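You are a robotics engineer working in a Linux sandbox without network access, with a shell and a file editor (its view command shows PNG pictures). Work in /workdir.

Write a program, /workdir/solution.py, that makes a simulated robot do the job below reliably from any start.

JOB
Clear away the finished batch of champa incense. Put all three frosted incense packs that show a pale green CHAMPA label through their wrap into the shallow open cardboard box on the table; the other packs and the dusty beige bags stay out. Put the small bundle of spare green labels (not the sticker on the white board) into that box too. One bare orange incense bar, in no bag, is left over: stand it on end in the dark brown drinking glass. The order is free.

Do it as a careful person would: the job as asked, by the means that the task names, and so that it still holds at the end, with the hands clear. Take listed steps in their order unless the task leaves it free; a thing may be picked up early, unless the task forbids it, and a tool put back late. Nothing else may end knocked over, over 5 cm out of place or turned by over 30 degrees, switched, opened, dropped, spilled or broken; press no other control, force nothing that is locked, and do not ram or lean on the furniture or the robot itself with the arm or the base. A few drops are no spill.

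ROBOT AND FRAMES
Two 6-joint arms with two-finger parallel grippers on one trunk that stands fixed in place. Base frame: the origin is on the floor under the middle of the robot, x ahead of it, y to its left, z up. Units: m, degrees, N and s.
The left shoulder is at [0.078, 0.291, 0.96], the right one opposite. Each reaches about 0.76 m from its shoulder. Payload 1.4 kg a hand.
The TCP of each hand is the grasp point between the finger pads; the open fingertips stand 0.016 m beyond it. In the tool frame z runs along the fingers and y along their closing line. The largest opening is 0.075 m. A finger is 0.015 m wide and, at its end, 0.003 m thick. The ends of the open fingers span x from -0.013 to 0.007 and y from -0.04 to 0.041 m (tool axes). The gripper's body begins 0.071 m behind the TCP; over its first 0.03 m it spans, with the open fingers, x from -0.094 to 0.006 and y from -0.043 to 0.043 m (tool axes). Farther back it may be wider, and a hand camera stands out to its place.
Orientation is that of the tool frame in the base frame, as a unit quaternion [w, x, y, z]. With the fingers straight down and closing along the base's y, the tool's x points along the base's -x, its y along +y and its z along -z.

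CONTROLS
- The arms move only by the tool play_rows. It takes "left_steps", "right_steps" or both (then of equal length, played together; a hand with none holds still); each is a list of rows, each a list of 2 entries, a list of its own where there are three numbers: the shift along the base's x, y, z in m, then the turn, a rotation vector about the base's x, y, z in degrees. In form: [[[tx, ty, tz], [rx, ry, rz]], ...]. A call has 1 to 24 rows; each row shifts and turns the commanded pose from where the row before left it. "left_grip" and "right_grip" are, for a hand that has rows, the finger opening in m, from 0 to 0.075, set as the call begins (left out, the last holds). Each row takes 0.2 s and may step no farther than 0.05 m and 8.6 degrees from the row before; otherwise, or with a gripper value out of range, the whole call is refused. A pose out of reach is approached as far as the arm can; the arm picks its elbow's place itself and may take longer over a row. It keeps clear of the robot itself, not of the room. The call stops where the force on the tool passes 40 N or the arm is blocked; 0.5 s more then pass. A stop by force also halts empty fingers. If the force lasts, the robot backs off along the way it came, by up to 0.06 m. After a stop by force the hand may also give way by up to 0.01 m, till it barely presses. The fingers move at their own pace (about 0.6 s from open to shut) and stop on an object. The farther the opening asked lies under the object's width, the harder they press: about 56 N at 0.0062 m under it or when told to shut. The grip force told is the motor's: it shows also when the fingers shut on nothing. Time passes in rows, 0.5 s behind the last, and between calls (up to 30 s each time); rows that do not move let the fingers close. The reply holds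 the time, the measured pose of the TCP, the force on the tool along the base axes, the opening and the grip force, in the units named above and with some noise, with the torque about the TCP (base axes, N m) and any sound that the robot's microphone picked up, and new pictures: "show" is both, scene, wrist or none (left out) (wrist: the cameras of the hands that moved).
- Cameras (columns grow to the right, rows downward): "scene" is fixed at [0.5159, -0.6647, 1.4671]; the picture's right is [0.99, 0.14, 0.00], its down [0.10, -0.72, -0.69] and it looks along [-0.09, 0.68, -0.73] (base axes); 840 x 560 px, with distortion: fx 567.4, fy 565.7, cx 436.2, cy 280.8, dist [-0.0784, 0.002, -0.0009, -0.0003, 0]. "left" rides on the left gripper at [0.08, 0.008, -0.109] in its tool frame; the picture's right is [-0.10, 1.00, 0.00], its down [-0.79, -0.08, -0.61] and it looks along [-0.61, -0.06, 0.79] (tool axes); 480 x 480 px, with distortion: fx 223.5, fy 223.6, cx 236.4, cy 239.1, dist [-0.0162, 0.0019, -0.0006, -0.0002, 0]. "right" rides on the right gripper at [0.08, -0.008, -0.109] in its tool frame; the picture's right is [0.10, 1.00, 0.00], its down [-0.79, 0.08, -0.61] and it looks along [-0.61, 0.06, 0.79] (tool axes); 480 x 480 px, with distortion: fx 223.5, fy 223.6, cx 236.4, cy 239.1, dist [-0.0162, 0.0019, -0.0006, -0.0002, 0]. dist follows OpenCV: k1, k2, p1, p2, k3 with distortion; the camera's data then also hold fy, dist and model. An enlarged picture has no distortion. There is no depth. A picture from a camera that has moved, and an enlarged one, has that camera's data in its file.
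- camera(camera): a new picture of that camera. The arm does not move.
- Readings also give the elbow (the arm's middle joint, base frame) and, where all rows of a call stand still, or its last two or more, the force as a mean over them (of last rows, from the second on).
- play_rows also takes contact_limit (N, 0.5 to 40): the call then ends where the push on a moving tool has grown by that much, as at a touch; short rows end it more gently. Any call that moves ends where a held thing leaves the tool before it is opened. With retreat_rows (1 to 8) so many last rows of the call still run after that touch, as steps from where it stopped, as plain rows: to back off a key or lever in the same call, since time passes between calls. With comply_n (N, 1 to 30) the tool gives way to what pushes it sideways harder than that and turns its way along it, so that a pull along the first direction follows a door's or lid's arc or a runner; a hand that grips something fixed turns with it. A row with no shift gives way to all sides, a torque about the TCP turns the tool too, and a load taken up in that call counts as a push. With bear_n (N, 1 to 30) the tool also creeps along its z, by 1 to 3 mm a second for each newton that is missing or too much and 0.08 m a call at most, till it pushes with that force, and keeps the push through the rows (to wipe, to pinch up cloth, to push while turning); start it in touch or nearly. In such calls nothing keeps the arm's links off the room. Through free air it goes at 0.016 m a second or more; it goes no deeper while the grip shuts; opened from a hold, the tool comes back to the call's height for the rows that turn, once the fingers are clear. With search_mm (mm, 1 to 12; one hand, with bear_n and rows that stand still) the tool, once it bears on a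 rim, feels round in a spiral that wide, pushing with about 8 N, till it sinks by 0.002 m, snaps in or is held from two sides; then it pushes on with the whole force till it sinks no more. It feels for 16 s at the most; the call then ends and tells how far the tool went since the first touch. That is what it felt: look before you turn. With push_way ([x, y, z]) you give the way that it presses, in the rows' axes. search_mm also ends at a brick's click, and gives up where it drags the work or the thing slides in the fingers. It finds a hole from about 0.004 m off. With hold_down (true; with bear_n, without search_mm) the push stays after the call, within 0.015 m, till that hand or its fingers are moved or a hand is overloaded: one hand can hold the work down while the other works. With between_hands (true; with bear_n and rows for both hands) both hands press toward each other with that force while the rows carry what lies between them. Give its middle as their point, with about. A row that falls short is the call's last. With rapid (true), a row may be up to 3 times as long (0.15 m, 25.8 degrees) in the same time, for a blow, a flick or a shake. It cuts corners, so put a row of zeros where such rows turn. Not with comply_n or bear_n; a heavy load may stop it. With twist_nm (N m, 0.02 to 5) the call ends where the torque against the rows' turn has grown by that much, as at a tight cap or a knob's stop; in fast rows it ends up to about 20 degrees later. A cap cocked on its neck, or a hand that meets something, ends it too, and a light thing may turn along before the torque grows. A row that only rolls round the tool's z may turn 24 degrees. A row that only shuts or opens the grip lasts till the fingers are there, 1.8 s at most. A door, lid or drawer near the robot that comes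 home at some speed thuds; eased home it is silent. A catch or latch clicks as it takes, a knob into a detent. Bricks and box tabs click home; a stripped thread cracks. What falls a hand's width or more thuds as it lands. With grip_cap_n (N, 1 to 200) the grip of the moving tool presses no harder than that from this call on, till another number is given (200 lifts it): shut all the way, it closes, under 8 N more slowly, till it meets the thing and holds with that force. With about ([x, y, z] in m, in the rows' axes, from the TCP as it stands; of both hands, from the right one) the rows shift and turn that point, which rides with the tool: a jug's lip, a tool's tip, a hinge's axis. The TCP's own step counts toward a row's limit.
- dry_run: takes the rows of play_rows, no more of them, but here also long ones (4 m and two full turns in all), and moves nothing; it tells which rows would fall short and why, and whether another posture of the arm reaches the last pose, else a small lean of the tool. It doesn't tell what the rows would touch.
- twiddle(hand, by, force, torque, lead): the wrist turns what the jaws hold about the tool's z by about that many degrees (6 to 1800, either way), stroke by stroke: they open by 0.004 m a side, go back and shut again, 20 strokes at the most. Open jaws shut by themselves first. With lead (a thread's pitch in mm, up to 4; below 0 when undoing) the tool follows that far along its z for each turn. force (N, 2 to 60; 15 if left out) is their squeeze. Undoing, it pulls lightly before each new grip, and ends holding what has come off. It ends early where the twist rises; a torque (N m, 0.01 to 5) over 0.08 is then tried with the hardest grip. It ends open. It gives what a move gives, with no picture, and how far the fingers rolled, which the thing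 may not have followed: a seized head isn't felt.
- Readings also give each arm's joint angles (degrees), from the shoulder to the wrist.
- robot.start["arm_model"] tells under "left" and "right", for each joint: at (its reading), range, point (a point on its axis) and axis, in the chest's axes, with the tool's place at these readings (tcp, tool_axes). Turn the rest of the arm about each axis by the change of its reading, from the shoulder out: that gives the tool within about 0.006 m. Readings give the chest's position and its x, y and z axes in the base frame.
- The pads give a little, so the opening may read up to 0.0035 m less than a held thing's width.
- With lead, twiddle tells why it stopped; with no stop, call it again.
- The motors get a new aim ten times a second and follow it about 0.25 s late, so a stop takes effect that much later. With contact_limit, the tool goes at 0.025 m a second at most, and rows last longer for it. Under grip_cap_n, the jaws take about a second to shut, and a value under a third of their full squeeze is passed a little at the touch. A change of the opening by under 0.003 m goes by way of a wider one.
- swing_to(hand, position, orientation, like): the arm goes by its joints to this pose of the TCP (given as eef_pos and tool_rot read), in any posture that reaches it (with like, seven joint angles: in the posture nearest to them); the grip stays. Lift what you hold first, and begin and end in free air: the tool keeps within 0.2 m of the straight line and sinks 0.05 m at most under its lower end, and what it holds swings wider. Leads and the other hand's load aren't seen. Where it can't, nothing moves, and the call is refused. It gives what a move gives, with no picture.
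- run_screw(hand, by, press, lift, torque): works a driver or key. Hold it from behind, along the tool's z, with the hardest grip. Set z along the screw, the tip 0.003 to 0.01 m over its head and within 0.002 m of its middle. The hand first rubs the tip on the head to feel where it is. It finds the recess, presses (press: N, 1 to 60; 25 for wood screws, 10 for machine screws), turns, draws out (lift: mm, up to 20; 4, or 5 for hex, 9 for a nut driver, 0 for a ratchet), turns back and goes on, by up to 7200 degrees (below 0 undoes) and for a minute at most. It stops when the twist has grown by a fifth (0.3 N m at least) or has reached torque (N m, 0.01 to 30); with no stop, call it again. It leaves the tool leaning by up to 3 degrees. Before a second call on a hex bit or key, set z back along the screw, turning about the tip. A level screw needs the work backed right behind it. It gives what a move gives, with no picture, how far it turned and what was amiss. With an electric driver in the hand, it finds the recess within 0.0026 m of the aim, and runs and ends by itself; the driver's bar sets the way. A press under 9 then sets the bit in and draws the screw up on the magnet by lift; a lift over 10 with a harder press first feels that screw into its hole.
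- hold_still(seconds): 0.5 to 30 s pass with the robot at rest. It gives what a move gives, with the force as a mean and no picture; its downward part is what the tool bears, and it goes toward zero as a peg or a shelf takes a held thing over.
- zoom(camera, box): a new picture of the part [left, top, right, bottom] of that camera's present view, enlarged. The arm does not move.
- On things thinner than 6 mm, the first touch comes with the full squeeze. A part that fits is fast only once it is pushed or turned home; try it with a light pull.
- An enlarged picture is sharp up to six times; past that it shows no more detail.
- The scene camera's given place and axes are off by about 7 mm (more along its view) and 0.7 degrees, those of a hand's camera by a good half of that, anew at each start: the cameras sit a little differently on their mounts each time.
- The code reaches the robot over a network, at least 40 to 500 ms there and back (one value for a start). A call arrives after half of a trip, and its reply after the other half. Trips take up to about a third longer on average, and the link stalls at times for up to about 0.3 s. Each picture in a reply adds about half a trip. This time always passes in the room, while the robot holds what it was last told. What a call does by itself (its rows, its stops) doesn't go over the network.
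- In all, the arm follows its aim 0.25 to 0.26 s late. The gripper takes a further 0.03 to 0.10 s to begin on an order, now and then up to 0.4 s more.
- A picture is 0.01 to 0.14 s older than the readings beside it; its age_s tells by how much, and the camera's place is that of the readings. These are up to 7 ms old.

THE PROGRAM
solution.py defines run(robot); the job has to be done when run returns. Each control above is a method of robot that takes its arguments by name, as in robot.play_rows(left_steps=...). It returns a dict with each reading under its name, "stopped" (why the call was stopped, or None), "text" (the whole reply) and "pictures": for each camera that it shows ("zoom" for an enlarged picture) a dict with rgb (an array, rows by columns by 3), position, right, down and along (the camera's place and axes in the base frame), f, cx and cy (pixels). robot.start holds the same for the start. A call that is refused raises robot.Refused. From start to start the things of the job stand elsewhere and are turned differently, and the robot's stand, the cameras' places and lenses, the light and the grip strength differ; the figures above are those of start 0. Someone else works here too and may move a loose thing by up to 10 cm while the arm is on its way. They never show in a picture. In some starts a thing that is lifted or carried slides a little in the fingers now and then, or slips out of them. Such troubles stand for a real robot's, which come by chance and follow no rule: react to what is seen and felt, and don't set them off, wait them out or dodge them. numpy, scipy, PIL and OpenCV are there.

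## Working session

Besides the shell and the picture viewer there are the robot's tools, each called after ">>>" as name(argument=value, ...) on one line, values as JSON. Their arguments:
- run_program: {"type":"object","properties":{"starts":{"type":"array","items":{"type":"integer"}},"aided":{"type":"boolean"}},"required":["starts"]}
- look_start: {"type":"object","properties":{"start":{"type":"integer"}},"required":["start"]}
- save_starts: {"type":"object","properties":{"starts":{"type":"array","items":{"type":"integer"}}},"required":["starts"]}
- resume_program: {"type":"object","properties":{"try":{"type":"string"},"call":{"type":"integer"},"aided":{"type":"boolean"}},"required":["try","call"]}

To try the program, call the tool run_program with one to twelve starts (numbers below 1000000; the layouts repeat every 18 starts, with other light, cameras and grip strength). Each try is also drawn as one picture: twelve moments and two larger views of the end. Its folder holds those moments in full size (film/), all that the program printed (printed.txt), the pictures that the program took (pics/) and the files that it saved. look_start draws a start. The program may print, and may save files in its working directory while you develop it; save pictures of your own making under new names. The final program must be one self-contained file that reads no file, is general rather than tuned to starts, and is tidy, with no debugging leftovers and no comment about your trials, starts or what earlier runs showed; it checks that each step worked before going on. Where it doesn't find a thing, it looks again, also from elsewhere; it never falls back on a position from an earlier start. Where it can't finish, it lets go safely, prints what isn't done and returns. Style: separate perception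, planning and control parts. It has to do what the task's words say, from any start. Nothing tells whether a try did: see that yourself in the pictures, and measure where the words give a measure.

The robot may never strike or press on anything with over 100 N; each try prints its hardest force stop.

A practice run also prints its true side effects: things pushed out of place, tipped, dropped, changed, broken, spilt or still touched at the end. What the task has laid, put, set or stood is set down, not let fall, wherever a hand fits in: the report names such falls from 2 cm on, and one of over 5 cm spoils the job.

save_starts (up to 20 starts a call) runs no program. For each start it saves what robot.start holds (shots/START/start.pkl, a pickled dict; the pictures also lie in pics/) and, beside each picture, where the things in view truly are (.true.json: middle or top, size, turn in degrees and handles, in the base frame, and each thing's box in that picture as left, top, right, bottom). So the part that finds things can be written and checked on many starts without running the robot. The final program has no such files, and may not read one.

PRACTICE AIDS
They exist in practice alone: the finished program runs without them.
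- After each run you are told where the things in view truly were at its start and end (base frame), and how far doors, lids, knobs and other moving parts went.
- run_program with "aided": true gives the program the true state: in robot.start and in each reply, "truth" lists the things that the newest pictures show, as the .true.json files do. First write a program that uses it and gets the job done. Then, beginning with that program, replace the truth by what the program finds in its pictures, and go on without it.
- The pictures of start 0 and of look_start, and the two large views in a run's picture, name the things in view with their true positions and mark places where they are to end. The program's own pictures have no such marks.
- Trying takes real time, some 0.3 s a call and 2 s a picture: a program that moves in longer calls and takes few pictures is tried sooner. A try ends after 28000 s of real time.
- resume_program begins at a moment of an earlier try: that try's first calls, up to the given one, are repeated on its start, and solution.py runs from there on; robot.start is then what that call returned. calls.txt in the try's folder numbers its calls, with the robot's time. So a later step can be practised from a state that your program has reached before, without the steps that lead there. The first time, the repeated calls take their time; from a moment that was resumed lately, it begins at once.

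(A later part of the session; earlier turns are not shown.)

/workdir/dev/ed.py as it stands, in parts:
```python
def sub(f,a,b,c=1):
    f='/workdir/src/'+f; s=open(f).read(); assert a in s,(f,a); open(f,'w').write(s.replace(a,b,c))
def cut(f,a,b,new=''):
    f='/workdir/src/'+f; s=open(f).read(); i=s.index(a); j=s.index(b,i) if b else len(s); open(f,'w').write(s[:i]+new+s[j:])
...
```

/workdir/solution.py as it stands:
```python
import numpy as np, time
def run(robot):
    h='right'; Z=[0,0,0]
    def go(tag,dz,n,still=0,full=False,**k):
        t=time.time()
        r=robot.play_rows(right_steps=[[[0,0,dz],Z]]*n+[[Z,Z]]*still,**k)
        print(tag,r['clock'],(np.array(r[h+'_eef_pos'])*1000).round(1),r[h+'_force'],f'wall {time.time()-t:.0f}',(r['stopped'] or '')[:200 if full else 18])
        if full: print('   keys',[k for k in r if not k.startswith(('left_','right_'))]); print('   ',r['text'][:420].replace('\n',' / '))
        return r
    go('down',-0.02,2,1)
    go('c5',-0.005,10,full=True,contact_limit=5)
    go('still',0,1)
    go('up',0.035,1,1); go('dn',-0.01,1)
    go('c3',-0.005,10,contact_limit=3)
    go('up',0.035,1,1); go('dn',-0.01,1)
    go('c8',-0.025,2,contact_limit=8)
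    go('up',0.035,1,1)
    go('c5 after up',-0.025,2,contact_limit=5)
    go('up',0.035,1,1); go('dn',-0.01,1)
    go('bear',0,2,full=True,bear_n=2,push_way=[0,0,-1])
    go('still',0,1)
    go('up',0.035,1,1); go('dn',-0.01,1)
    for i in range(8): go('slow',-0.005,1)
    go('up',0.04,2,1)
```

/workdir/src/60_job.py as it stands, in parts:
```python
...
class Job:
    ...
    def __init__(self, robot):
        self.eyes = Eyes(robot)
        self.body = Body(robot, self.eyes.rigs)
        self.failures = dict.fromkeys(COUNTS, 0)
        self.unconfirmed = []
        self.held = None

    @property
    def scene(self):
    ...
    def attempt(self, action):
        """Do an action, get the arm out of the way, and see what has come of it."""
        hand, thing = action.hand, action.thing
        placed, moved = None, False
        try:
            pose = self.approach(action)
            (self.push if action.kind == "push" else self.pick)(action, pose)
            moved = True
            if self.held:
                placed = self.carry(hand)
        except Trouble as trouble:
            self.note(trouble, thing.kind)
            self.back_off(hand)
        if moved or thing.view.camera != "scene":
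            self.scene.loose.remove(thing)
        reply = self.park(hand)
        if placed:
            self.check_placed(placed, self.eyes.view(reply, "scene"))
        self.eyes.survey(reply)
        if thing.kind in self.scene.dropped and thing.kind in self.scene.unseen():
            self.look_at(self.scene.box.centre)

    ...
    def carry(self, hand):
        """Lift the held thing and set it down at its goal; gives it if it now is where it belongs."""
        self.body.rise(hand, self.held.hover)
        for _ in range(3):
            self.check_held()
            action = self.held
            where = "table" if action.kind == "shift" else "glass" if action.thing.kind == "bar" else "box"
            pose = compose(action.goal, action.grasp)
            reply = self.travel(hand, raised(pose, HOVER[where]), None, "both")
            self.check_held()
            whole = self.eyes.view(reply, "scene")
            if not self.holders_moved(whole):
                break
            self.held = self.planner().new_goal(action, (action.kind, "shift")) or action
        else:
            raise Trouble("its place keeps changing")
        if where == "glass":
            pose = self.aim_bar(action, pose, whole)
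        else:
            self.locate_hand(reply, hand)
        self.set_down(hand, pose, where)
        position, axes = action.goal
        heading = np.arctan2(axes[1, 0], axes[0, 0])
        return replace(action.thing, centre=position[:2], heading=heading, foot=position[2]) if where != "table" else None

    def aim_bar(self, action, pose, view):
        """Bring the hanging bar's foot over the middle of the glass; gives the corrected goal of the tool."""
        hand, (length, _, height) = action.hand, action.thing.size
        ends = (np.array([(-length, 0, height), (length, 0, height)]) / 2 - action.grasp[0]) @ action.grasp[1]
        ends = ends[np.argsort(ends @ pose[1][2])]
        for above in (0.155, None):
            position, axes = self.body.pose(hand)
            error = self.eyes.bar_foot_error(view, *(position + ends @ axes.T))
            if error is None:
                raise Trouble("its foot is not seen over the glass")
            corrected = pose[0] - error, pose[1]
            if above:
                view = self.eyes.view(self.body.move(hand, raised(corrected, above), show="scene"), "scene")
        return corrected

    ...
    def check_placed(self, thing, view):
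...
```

```bash
cd /workdir/dev; cat build.py log.py short.py fake.py ed.py replay.py t17.py t22.py t22h.py
```

```text
import glob,sys
src=''.join(open(f).read() for f in sorted(glob.glob('/workdir/src/[0-9]*.py'))).rstrip()+'\n'
open('/workdir/dev/sol.py','w').write(src)
if len(sys.argv)>1:
    open('/workdir/solution.py','w').write(src+''.join('\n\n'+open('/workdir/dev/'+a).read() for a in sys.argv[1:] if a!='final'))
import pickle as _pk, time as _tm, traceback as _tb, sys as _sys
np.set_printoptions(precision=0, suppress=True, linewidth=200)
_F = open('trace.txt', 'w')
def _say(*a): print(*a, file=_F, flush=True)
def _lean(r): return {**r, 'pictures': {c: {k: v for k, v in p.items() if k != 'rgb'} for c, p in r.get('pictures', {}).items()}}
class _Rec:
    def __init__(s, r):
        s.r = r; s.start = r.start; s.Refused = r.Refused; s.n = 0; s.f = open('log.pkl', 'wb'); _pk.dump(('start', {}, _lean(r.start)), s.f); s.t0 = _tm.time(); s.truth = r.start.get('truth'); s.last = r.start
    def __getattr__(s, name):
        def call(**k):
            t = _tm.time(); rep = getattr(s.r, name)(**k); s.n += 1; _pk.dump((name, k, _lean(rep)), s.f); s.f.flush()
            if name == 'play_rows':
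                s.last = rep; h = 'left' if 'left_steps' in k else 'right'
                _say(f'   #{s.n} {h} rows {len(k[h+"_steps"])} wall {_tm.time()-t:.0f}/{_tm.time()-s.t0:.0f} t {rep["clock"]} p', np.array(rep[h+'_eef_pos'])*1000, 'F', np.array(rep[h+'_force']), 'w', rep[h+'_grip_width'], (rep['stopped'] or '')[:90], 'SHORT' if any('out of reach' in x for x in rep) else '')
            return rep
        return call
def _th(t): return 'None' if t is None else f'{t.kind} {t.centre*1000} {np.degrees(t.heading):.0f} s{t.score:.2f}'
def _spy(owner, name, show):
    f = getattr(owner, name) if owner else globals()[name]
    def g(*a, **k):
        r = f(*a, **k); _say(name, show(r, *a)); return r
    setattr(owner, name, g) if owner else globals().__setitem__(name, g)
def _act(a):
    if a is None: return 'None'
    p, R = compose(frame(a.thing), a.grasp); q, S = compose(a.goal, a.grasp)
    return f"==== {a.kind} {_th(a.thing)} {a.hand} pitch {np.degrees(np.arcsin(-R[2,0])):.0f} at {p*1000} open {a.opening*1000:.0f} to {q*1000} cost {a.cost:.1f}"
_spy(Planner, 'next_action', lambda r, *a: _act(r))
_spy(Planner, 'new_goal', lambda r, *a: _act(r))
_spy(Eyes, 'survey', lambda r, e, *a: ' | '.join(map(_th, e.scene.things())))
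_spy(Eyes, 'calibrate', lambda r, e, *a: f'edge {e.scene.edge:.3f} ' + str([np.degrees(e.rigs[h].error).round(1).tolist() for h in HANDS]))
_spy(Registration, 'locate', lambda r, s, sc, v: f'n {r} shift {(arm_pose(v.camera, v.joints+v.rig.error+v.own_error)[0]-arm_pose(v.camera, v.joints+v.rig.error)[0])*1000} own {np.degrees(v.own_error).round(1).tolist()}')
_spy(Eyes, 'confirm', lambda r, e, t, c, w: _th(r) + ' | wrist: ' + _th(refit(c, t, 0.03)) + f' like {likeness(t.view, c, t, 0.006):.2f} {likeness(t.view, w, t):.2f}')
_spy(Planner, 'lookout', lambda r, p, pl: f'{pl*1000} {r[0]} {r[1][0]*1000}')
_spy(Job, 'note', lambda r, j, t, k: f'!!!! {k}: {t}')
_spy(Eyes, 'find_holders', lambda r, e, vs: f'{_th(e.scene.box)} {_th(e.scene.glass)}')
_spy(Body, 'touch_down', lambda r, b, h, p, *a: f'height {r*1000:.1f} off {(b.pose(h)[0]-p[0])*1000}')
_spy(None, 'find_bar_foot', lambda r, v, f, t: f'{r[0]*1000} s{r[1]:.2f} expected foot {f*1000} top {t*1000}')
_spy(None, 'bar_in_glass', lambda r, *a: f'{r:.2f}')
_spy(None, 'covers_box_floor', lambda r, *a: r)
_run = run
def run(robot):
    try: _run(_Rec(robot))
    except Exception: _say(_tb.format_exc()); print(_tb.format_exc()[-400:])
Job.MOST_FAILURES = 3
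Job.MOST_ACTIONS = 11
# dry test of the logic on recorded survey pictures (no physics)
import sys,pickle,glob,os,numpy as np
from scipy.spatial.transform import Rotation as Rot
os.chdir('/tmp'); sys.path.insert(0,'/workdir'); import solution as S
L=pickle.load(open(glob.glob(f'/workdir/runs/00[67]_start{sys.argv[1]}/log.pkl')[0],'rb'))
class R:
    Refused=KeyError; start=L[0][1]; n=0
    def __init__(s): s.p={h:S.read_pose(s.start,h) for h in S.HANDS}; s.w={h:0.075 for h in S.HANDS}
    def play_rows(s,show='none',**k):
        s.n+=1; r=dict(L[min(s.n,2)][1]); r['pictures']={**L[1][1]['pictures'],**L[2][1]['pictures']}
        if s.n>int(sys.argv[2]): raise SystemExit
        for h in S.HANDS:
            for t,v in k.get(h+'_steps',[]):
                assert np.linalg.norm(t)<=0.05 and np.linalg.norm(v)<=8.6,(t,v); s.p[h]=(s.p[h][0]+t,S.turn(np.radians(v))@s.p[h][1])
            if h+'_grip' in k: s.w[h]=k[h+'_grip'] or (0.013 if s.n<10 else 0.035)
            if s.n>2: r[h+'_eef_pos']=s.p[h][0].tolist(); r[h+'_tool_rot']=np.roll(Rot.from_matrix(s.p[h][1]).as_quat(),1).tolist(); r[h+'_grip_width']=s.w[h]
        return r
    def zoom(s,camera,box): return {'pictures':{'zoom':L[2][1]['pictures']['scene']}}
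S.run(R())
def sub(f,a,b,c=1):
    f='/workdir/src/'+f; s=open(f).read(); assert a in s,(f,a); open(f,'w').write(s.replace(a,b,c))
def cut(f,a,b,new=''):
    f='/workdir/src/'+f; s=open(f).read(); i=s.index(a); j=s.index(b,i) if b else len(s); open(f,'w').write(s[:i]+new+s[j:])
G,V,T,S,P,C,J='10_geometry.py 20_views.py 30_things.py 35_survey.py 40_planning.py 50_control.py 60_job.py'.split()
import pickle, cv2, numpy as np, os, json
def load_run(d):
    d = d if os.path.isdir(d) else '/workdir/runs/' + d
    f = open(d + '/log.pkl', 'rb'); out = []
    while True:
        try: out.append(pickle.load(f))
        except EOFError: break
    import glob
    files = {}
    for fn in sorted(glob.glob(d + '/pics/*.png')): files.setdefault(os.path.basename(fn)[4:-4], []).append(fn)
    for n, (name, k, rep) in enumerate(out):
        for c, p in rep.get('pictures', {}).items():
            if files.get(c): p['file'] = files[c].pop(0); p['rgb'] = cv2.imread(p['file'])[..., ::-1].copy()
    return out
class Done(BaseException): pass
class Replay:
    class Refused(Exception): pass
    def __init__(s, log, stop=None): s.log = log; s.start = log[0][2]; s.n = 0; s.stop = stop
    def play_rows(s, **k):
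        s.n += 1
        while s.n < len(s.log) and s.log[s.n][0] != 'play_rows': s.n += 1
        if s.n >= len(s.log) or (s.stop and s.n > s.stop): raise Done()
        return s.log[s.n][2]
    def zoom(s, camera, box):
        best, n = (0.5, None), s.n + 1
        while n < len(s.log) and s.log[n][0] == 'zoom':
            b = s.log[n][1]['box']
            i = max(0, min(b[2], box[2]) - max(b[0], box[0])) * max(0, min(b[3], box[3]) - max(b[1], box[1]))
            i /= (box[2] - box[0]) * (box[3] - box[1])
            if i > best[0] and s.log[n][1]['camera'] == camera: best = (i, s.log[n][2])
            n += 1
        return best[1] or {'pictures': {'zoom': s.log[s.n][2]['pictures'][camera]}}
from data import *
import sys,collections
def truth_scene(s):
    D=layout(s); T=tr.truth(s%18)
    def th(k,o): return Thing(k,o[0],o[1],(max(o[2][:2]),min(o[2][:2]),o[2][2]))
    cl=Clutter(D['edge']); P=cl.grid.places(); cl.taken[:]=False
    for t in T:
        if 'centre' not in t or 'size' not in t: continue
        n=t['name']; c=np.array(t['centre'][:2])
        if n in('incense bar','open order box','packing tape roll','small steel bowl','tape strip') or 'tumbler' in n or n.startswith('bundle of ch') or t['centre'][2]<0.745: continue
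        if n=='incense pack' and any(np.linalg.norm(c-p[0])<0.01 for p in D['packs']): continue
        cl.taken|=Thing('x',c,np.radians(t['yaw']),tuple(t['size'])).outside(P)<0
    b=D['box']; 
    return Scene(D['edge'],cl,np.array(tr.start(s%18)['pictures']['scene']['position']),Thing('box',b[0],b[1],SIZES['box']),Thing('glass',D['glass'],0,SIZES['glass']),
      [Thing('bowl',D['bowl'],0,SIZES['bowl']),Thing('bowl',D['shift']+[0.437,-0.471],0,SIZES['bowl'])],[th('bar',D['bar']),th('bundle',D['bundle'])]+[th('pack',p) for p in D['packs']])
def describe(a):
    p,R=compose(frame(a.thing),a.grasp); return f"{a.kind}:{a.thing.kind[:3]}:{a.hand[0]} p{np.degrees(np.arcsin(-R[2,0])):.0f} o{a.grasp[0][0]*1000:.0f} w{a.opening*1000:.0f} c{a.cost:.1f}"
def draw(sc,acts,f):
    g=Grid.over(WORK_AREA,0.0015); im=np.zeros(g.shape+(3,),np.uint8); im[:]=40
    c=np.moveaxis(sc.clutter.grid.cell(g.places()),-1,0); im[ndimage.map_coordinates(sc.clutter.taken,c,order=0)]=90; im[g.places()[...,0]<sc.edge]=0
    for t in [sc.box,sc.glass]+sc.bowls: B=block_points(t); poly(im,g,B[:len(B)//2],(0,160,255))
    for k,a in enumerate(acts):
        col=[(255,255,255),(0,255,0),(255,128,0),(0,255,255),(255,0,255),(128,128,255),(255,255,0),(0,0,255)][k%8]
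        poly(im,g,a.thing.corners(),col)
        for fr in(frame(a.thing),a.goal):
            P=hand_points(compose(fr,a.grasp),a.opening); cv2.line(im,*[tuple(g.cell(x)[::-1].astype(int).tolist()) for x in(compose(fr,a.grasp)[0],P[-1])],col,1); cv2.circle(im,tuple(g.cell(P[-1])[::-1].astype(int).tolist()),8,col,1)
        if a.kind!='push': poly(im,g,outlines(pick_out(a.goal,None),a.thing.size)[0][[0,2,-1,-3]],col)
    cv2.putText(im,f,(5,20),0,0.6,(255,255,255),1)
    return im[::1]
def simulate(sc,name,routes=False):
    import copy; sc0=copy.copy(sc); acts=[]; t=time.time(); off={h:np.zeros(6) for h in HANDS}
    while sc.loose and len(acts)<14:
        a=Planner(sc,off,collections.Counter()).next_action()
        if a is None: break
        acts.append(a); sc.loose=[x for x in sc.loose if x is not a.thing]
        n=replace(a.thing,centre=a.goal[0][:2],heading=np.arctan2(a.goal[1][1,0],a.goal[1][0,0]),foot=a.goal[0][2])
        if a.kind=='push': d=n.centre-a.thing.centre; n=replace(n,centre=n.centre-d/np.linalg.norm(d)*0.018)
        if a.kind!='put': sc.loose.append(n)
        elif a.thing.kind=='bar': sc.bar_stands=True
        else: sc.boxed.append(n)
    print(name,'%.0fs'%(time.time()-t),'LEFT %s'%[x.kind for x in sc.loose] if sc.loose else '',' | '.join(map(describe,acts)),flush=True)
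    cv2.imwrite(f'../pics/p{name}.png',draw(sc0,acts,str(name)))
if __name__=='__main__':
  for s in eval(sys.argv[1]): simulate(truth_scene(s),s)
import sys,pickle,glob,numpy as np
from scipy.spatial.transform import Rotation
def logs(d):
    f=open(d+'/log.pkl','rb'); out=[]
    while True:
        try: out.append(pickle.load(f))
        except EOFError: return out
d='/workdir/runs/'+sys.argv[1]; a,b=int(sys.argv[2]),int(sys.argv[3]); names=sys.argv[4].split(',')
for n,(name,k,rep) in enumerate(logs(d)):
    if a<=n<=b and name!='zoom':
        h='left' if 'left_steps' in k else 'right'
        print(n,h[0],rep.get('clock'),(np.array(rep[h+'_eef_pos'])*1000).round(),rep[h+'_grip_width'],np.round(rep[h+'_force']),' | '.join(f"{(np.array(t.get('centre',t.get('top')))*1000).round()} y{t.get('yaw')} t{t.get('tilt')}" for t in rep.get('truth') or [] if any(x in t['name']+str(t.get('size')) for x in names)))
import pickle
def logs(d):
    f=open(d+'/log.pkl','rb'); out=[]
    while True:
        try: out.append(pickle.load(f))
        except EOFError: return out
```

```bash
cd /workdir/dev; python build.py log.py; time python fake.py 22 14; tail -80 /tmp/trace.txt
```

```text
   #1 left rows 6 wall 0/0 t 1.6 p [356. 200. 924.] F [-3.  0.  1.] w 0.0749  
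   #2 left rows 10 wall 0/0 t 3.8 p [ 199.  440. 1018.] F [ 0. -1. -3.] w 0.0749  
calibrate edge 0.205 [[0.1, -0.4, 0.5, -1.5, -1.4, -2.5], [0.1, 0.7, -0.1, 0.2, -0.5, -0.5]]
find_holders box [ 359. -151.] 85 s0.76 glass [547. -63.] 0 s0.67
survey box [ 359. -151.] 85 s0.76 | glass [547. -63.] 0 s0.67 | bowl [ 336. -420.] 0 s0.89 | bowl [562. 287.] 0 s0.73 | pack [381. 167.] -6 s0.94 | pack [387. 204.] -5 s0.78 | pack [375. 244.] -5 s0.71 | bar [340.  88.] 2 s0.85 | bundle [591. 184.] -8 s0.88
next_action ==== put bar [340.  88.] 2 s0.85 left pitch -9 at [404.  90. 767.] open 46 to [543. -52. 902.] cost 2.7
   #6 left rows 16 wall 0/19 t 3.8 p [402.  94. 837.] F [ 0. -1. -3.] w 0.046  
locate n 186 shift [-3. -4.  4.] own [0.9, -0.5, -0.0, 0.4, 0.4, 0.6]
find_holders box [ 359. -151.] 86 s0.79 glass [547. -63.] 0 s0.68
   #7 left rows 3 wall 0/20 t 3.8 p [404.  98. 792.] F [ 0. -1. -3.] w 0.046  
confirm bar [342.  86.] 0 s0.85 | wrist: bar [343.  86.] 0 s0.80 like 0.86 -1.00
   #8 left rows 2 wall 0/20 t 3.8 p [406.  95. 780.] F [ 0. -1. -3.] w 0.046  
   #9 left rows 3 wall 0/20 t 3.8 p [405.  95. 748.] F [ 0. -1. -3.] w 0.046  
touch_down height -14.0 off [ -0.   0. -14.]
   #10 left rows 1 wall 0/20 t 3.8 p [405.  95. 748.] F [ 0. -1. -3.] w 0.013  
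   #11 left rows 3 wall 0/20 t 3.8 p [406.  95. 831.] F [ 0. -1. -3.] w 0.013  
   #12 left rows 16 wall 0/20 t 3.8 p [ 545.  -50. 1072.] F [ 0. -1. -3.] w 0.013  
find_holders box [ 359. -151.] 86 s0.74 glass [547. -63.] 0 s0.68
find_bar_foot [ -9. -16.   2.] s0.50 expected foot [547. -63. 929.] top [ 547.  -63. 1099.]
   #14 left rows 3 wall 0/20 t 3.8 p [ 554.  -35. 1049.] F [ 0. -1. -3.] w 0.013  
find_bar_foot [-25. -30.   7.] s0.40 expected foot [556. -47. 907.] top [ 556.  -47. 1077.]
   #16 left rows 2 wall 0/20 t 3.8 p [ 570.  -20. 1037.] F [ 0. -1. -3.] w 0.013  
   #17 left rows 15 wall 0/20 t 3.8 p [570. -20. 867.] F [ 0. -1. -3.] w 0.013  
touch_down height -22.0 off [  0.  -0. -22.]
   #18 left rows 1 wall 0/20 t 3.8 p [570. -20. 867.] F [ 0. -1. -3.] w 0.043  
   #19 left rows 4 wall 0/20 t 3.8 p [570. -20. 979.] F [ 0. -1. -3.] w 0.043  
real	0m21.004s
user	0m21.757s
sys	0m0.728s
```

```bash
cd /workdir/dev; cat > /tmp/e1.py <<'EOF'
from ed import *
sub(J,'''        self.held = None

    @property''','''        self.held = None                     # the action whose thing is in a hand
        self.placed = None                   # the thing that has just been let go where it belongs

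    @property''')
sub(J,'''        placed, moved = None, False
''','''        self.placed, moved = None, False
''')
sub(J,"placed = self.carry(hand)","self.carry(hand)")
sub(J,'''        if placed:
            self.check_placed(placed, self''','''        if self.placed:
            self.check_placed(self.placed, self''')
sub(J,'"""Lift the held thing and set it down at its goal; gives it if it now is where it belongs."""','"""Lift the held thing and set it down at its goal."""')
cut(J,"        position, axes = action.goal\n        heading","    def aim_bar",'''        if where != "table":
            position, axes = action.goal
            heading = np.arctan2(axes[1, 0], axes[0, 0])
            self.placed = replace(action.thing, centre=position[:2], heading=heading, foot=position[2])

''')
EOF
PYTHONPATH=. python /tmp/e1.py; python build.py log.py short.py; time python fake.py 22 30; tail -42 /tmp/trace.txt
```

```text
   #16 left rows 2 wall 0/20 t 3.8 p [ 570.  -20. 1037.] F [ 0. -1. -3.] w 0.013  
   #17 left rows 15 wall 0/20 t 3.8 p [570. -20. 867.] F [ 0. -1. -3.] w 0.013  
touch_down height -22.0 off [  0.  -0. -22.]
   #18 left rows 1 wall 0/20 t 3.8 p [570. -20. 867.] F [ 0. -1. -3.] w 0.043  
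   #19 left rows 4 wall 0/20 t 3.8 p [570. -20. 979.] F [ 0. -1. -3.] w 0.043  
   #20 left rows 17 wall 0/21 t 3.8 p [ 234.  439. 1001.] F [ 0. -1. -3.] w 0.043  
find_holders box [ 360. -151.] 86 s0.79 glass [547. -63.] 0 s0.68
bar_in_glass 0.50
find_holders box [ 360. -151.] 86 s0.79 glass [546. -63.] 0 s0.68
survey box [ 360. -151.] 86 s0.79 | glass [546. -63.] 0 s0.68 | bowl [ 336. -420.] 0 s0.89 | bowl [562. 287.] 0 s0.73 | pack [381. 167.] -6 s0.94 | pack [387. 204.] -5 s0.78 | pack [375. 244.] -5 s0.71 | bundle [591. 184.] -8 s0.88
next_action ==== push pack [387. 204.] -5 s0.78 left pitch -0 at [494. 193. 766.] open 8 to [341. 208. 766.] cost 2.1
   #22 left rows 12 wall 0/28 t 3.8 p [491. 197. 836.] F [ 0. -1. -3.] w 0.008  
locate n 166 shift [-1. -9.  3.] own [1.0, -0.0, -0.6, 0.4, -0.3, 0.8]
find_holders box [ 360. -151.] 86 s0.79 glass [546. -63.] 0 s0.68
   #23 left rows 3 wall 0/29 t 3.8 p [491. 206. 793.] F [ 0. -1. -3.] w 0.008  
confirm pack [387. 204.] -6 s0.78 | wrist: pack [387. 204.] -6 s0.63 like 0.65 0.99
   #24 left rows 2 wall 0/29 t 3.8 p [491. 206. 781.] F [ 0. -1. -3.] w 0.008  
   #25 left rows 3 wall 0/29 t 3.8 p [490. 206. 751.] F [ 0. -1. -3.] w 0.008  
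touch_down height -12.0 off [ -0.  -0. -12.]
   #26 left rows 9 wall 0/29 t 3.8 p [337. 218. 752.] F [ 0. -1. -3.] w 0.008  
   #27 left rows 3 wall 0/29 t 3.8 p [338. 218. 834.] F [ 0. -1. -3.] w 0.008  
   #28 left rows 9 wall 0/29 t 3.8 p [ 234.  439. 1001.] F [ 0. -1. -3.] w 0.008  
find_holders box [ 360. -151.] 86 s0.79 glass [546. -63.] 0 s0.68
survey box [ 360. -151.] 86 s0.79 | glass [546. -63.] 0 s0.68 | bowl [ 336. -420.] 0 s0.89 | bowl [562. 287.] 0 s0.73 | pack [381. 167.] -6 s0.94 | pack [375. 244.] -5 s0.71 | bundle [591. 184.] -8 s0.88 | pack [387. 204.] -5 s0.78
next_action ==== push pack [387. 204.] -5 s0.78 left pitch -0 at [494. 193. 766.] open 8 to [341. 208. 766.] cost 2.1
   #32 left rows 12 wall 0/39 t 3.8 p [491. 197. 836.] F [ 0. -1. -3.] w 0.008  
locate n 166 shift [-1. -9.  3.] own [1.0, -0.0, -0.6, 0.4, -0.3, 0.8]
find_holders box [ 360. -151.] 86 s0.79 glass [546. -63.] 0 s0.68
   #33 left rows 3 wall 0/40 t 3.8 p [491. 206. 793.] F [ 0. -1. -3.] w 0.008  
confirm pack [387. 204.] -6 s0.78 | wrist: pack [387. 204.] -6 s0.63 like 0.65 0.99
   #34 left rows 2 wall 0/40 t 3.8 p [491. 206. 781.] F [ 0. -1. -3.] w 0.008  
   #35 left rows 3 wall 0/40 t 3.8 p [490. 206. 751.] F [ 0. -1. -3.] w 0.008  
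touch_down height -12.0 off [  0.   0. -12.]
   #36 left rows 9 wall 0/40 t 3.8 p [337. 218. 752.] F [ 0. -1. -3.] w 0.008  
   #37 left rows 3 wall 0/40 t 3.8 p [338. 218. 834.] F [ 0. -1. -3.] w 0.008  
   #38 left rows 9 wall 0/41 t 3.8 p [ 234.  439. 1001.] F [ 0. -1. -3.] w 0.008  
find_holders box [ 360. -151.] 86 s0.79 glass [547. -63.] 0 s0.68
survey box [ 360. -151.] 86 s0.79 | glass [547. -63.] 0 s0.68 | bowl [ 336. -420.] 0 s0.89 | bowl [562. 287.] 0 s0.73 | pack [381. 167.] -6 s0.94 | pack [375. 244.] -5 s0.71 | bundle [591. 184.] -8 s0.88 | pack [387. 204.] -5 s0.78
next_action ==== push pack [387. 204.] -5 s0.78 left pitch -0 at [494. 193. 766.] open 8 to [341. 208. 766.] cost 2.1
   #42 left rows 12 wall 0/50 t 3.8 p [491. 197. 836.] F [ 0. -1. -3.] w 0.008  
locate n 166 shift [-1. -9.  3.] own [1.0, -0.0, -0.6, 0.4, -0.3, 0.8]
find_holders box [ 360. -151.] 86 s0.79 glass [547. -63.] 0 s0.68
real	0m51.766s
user	0m52.212s
sys	0m1.059s
```

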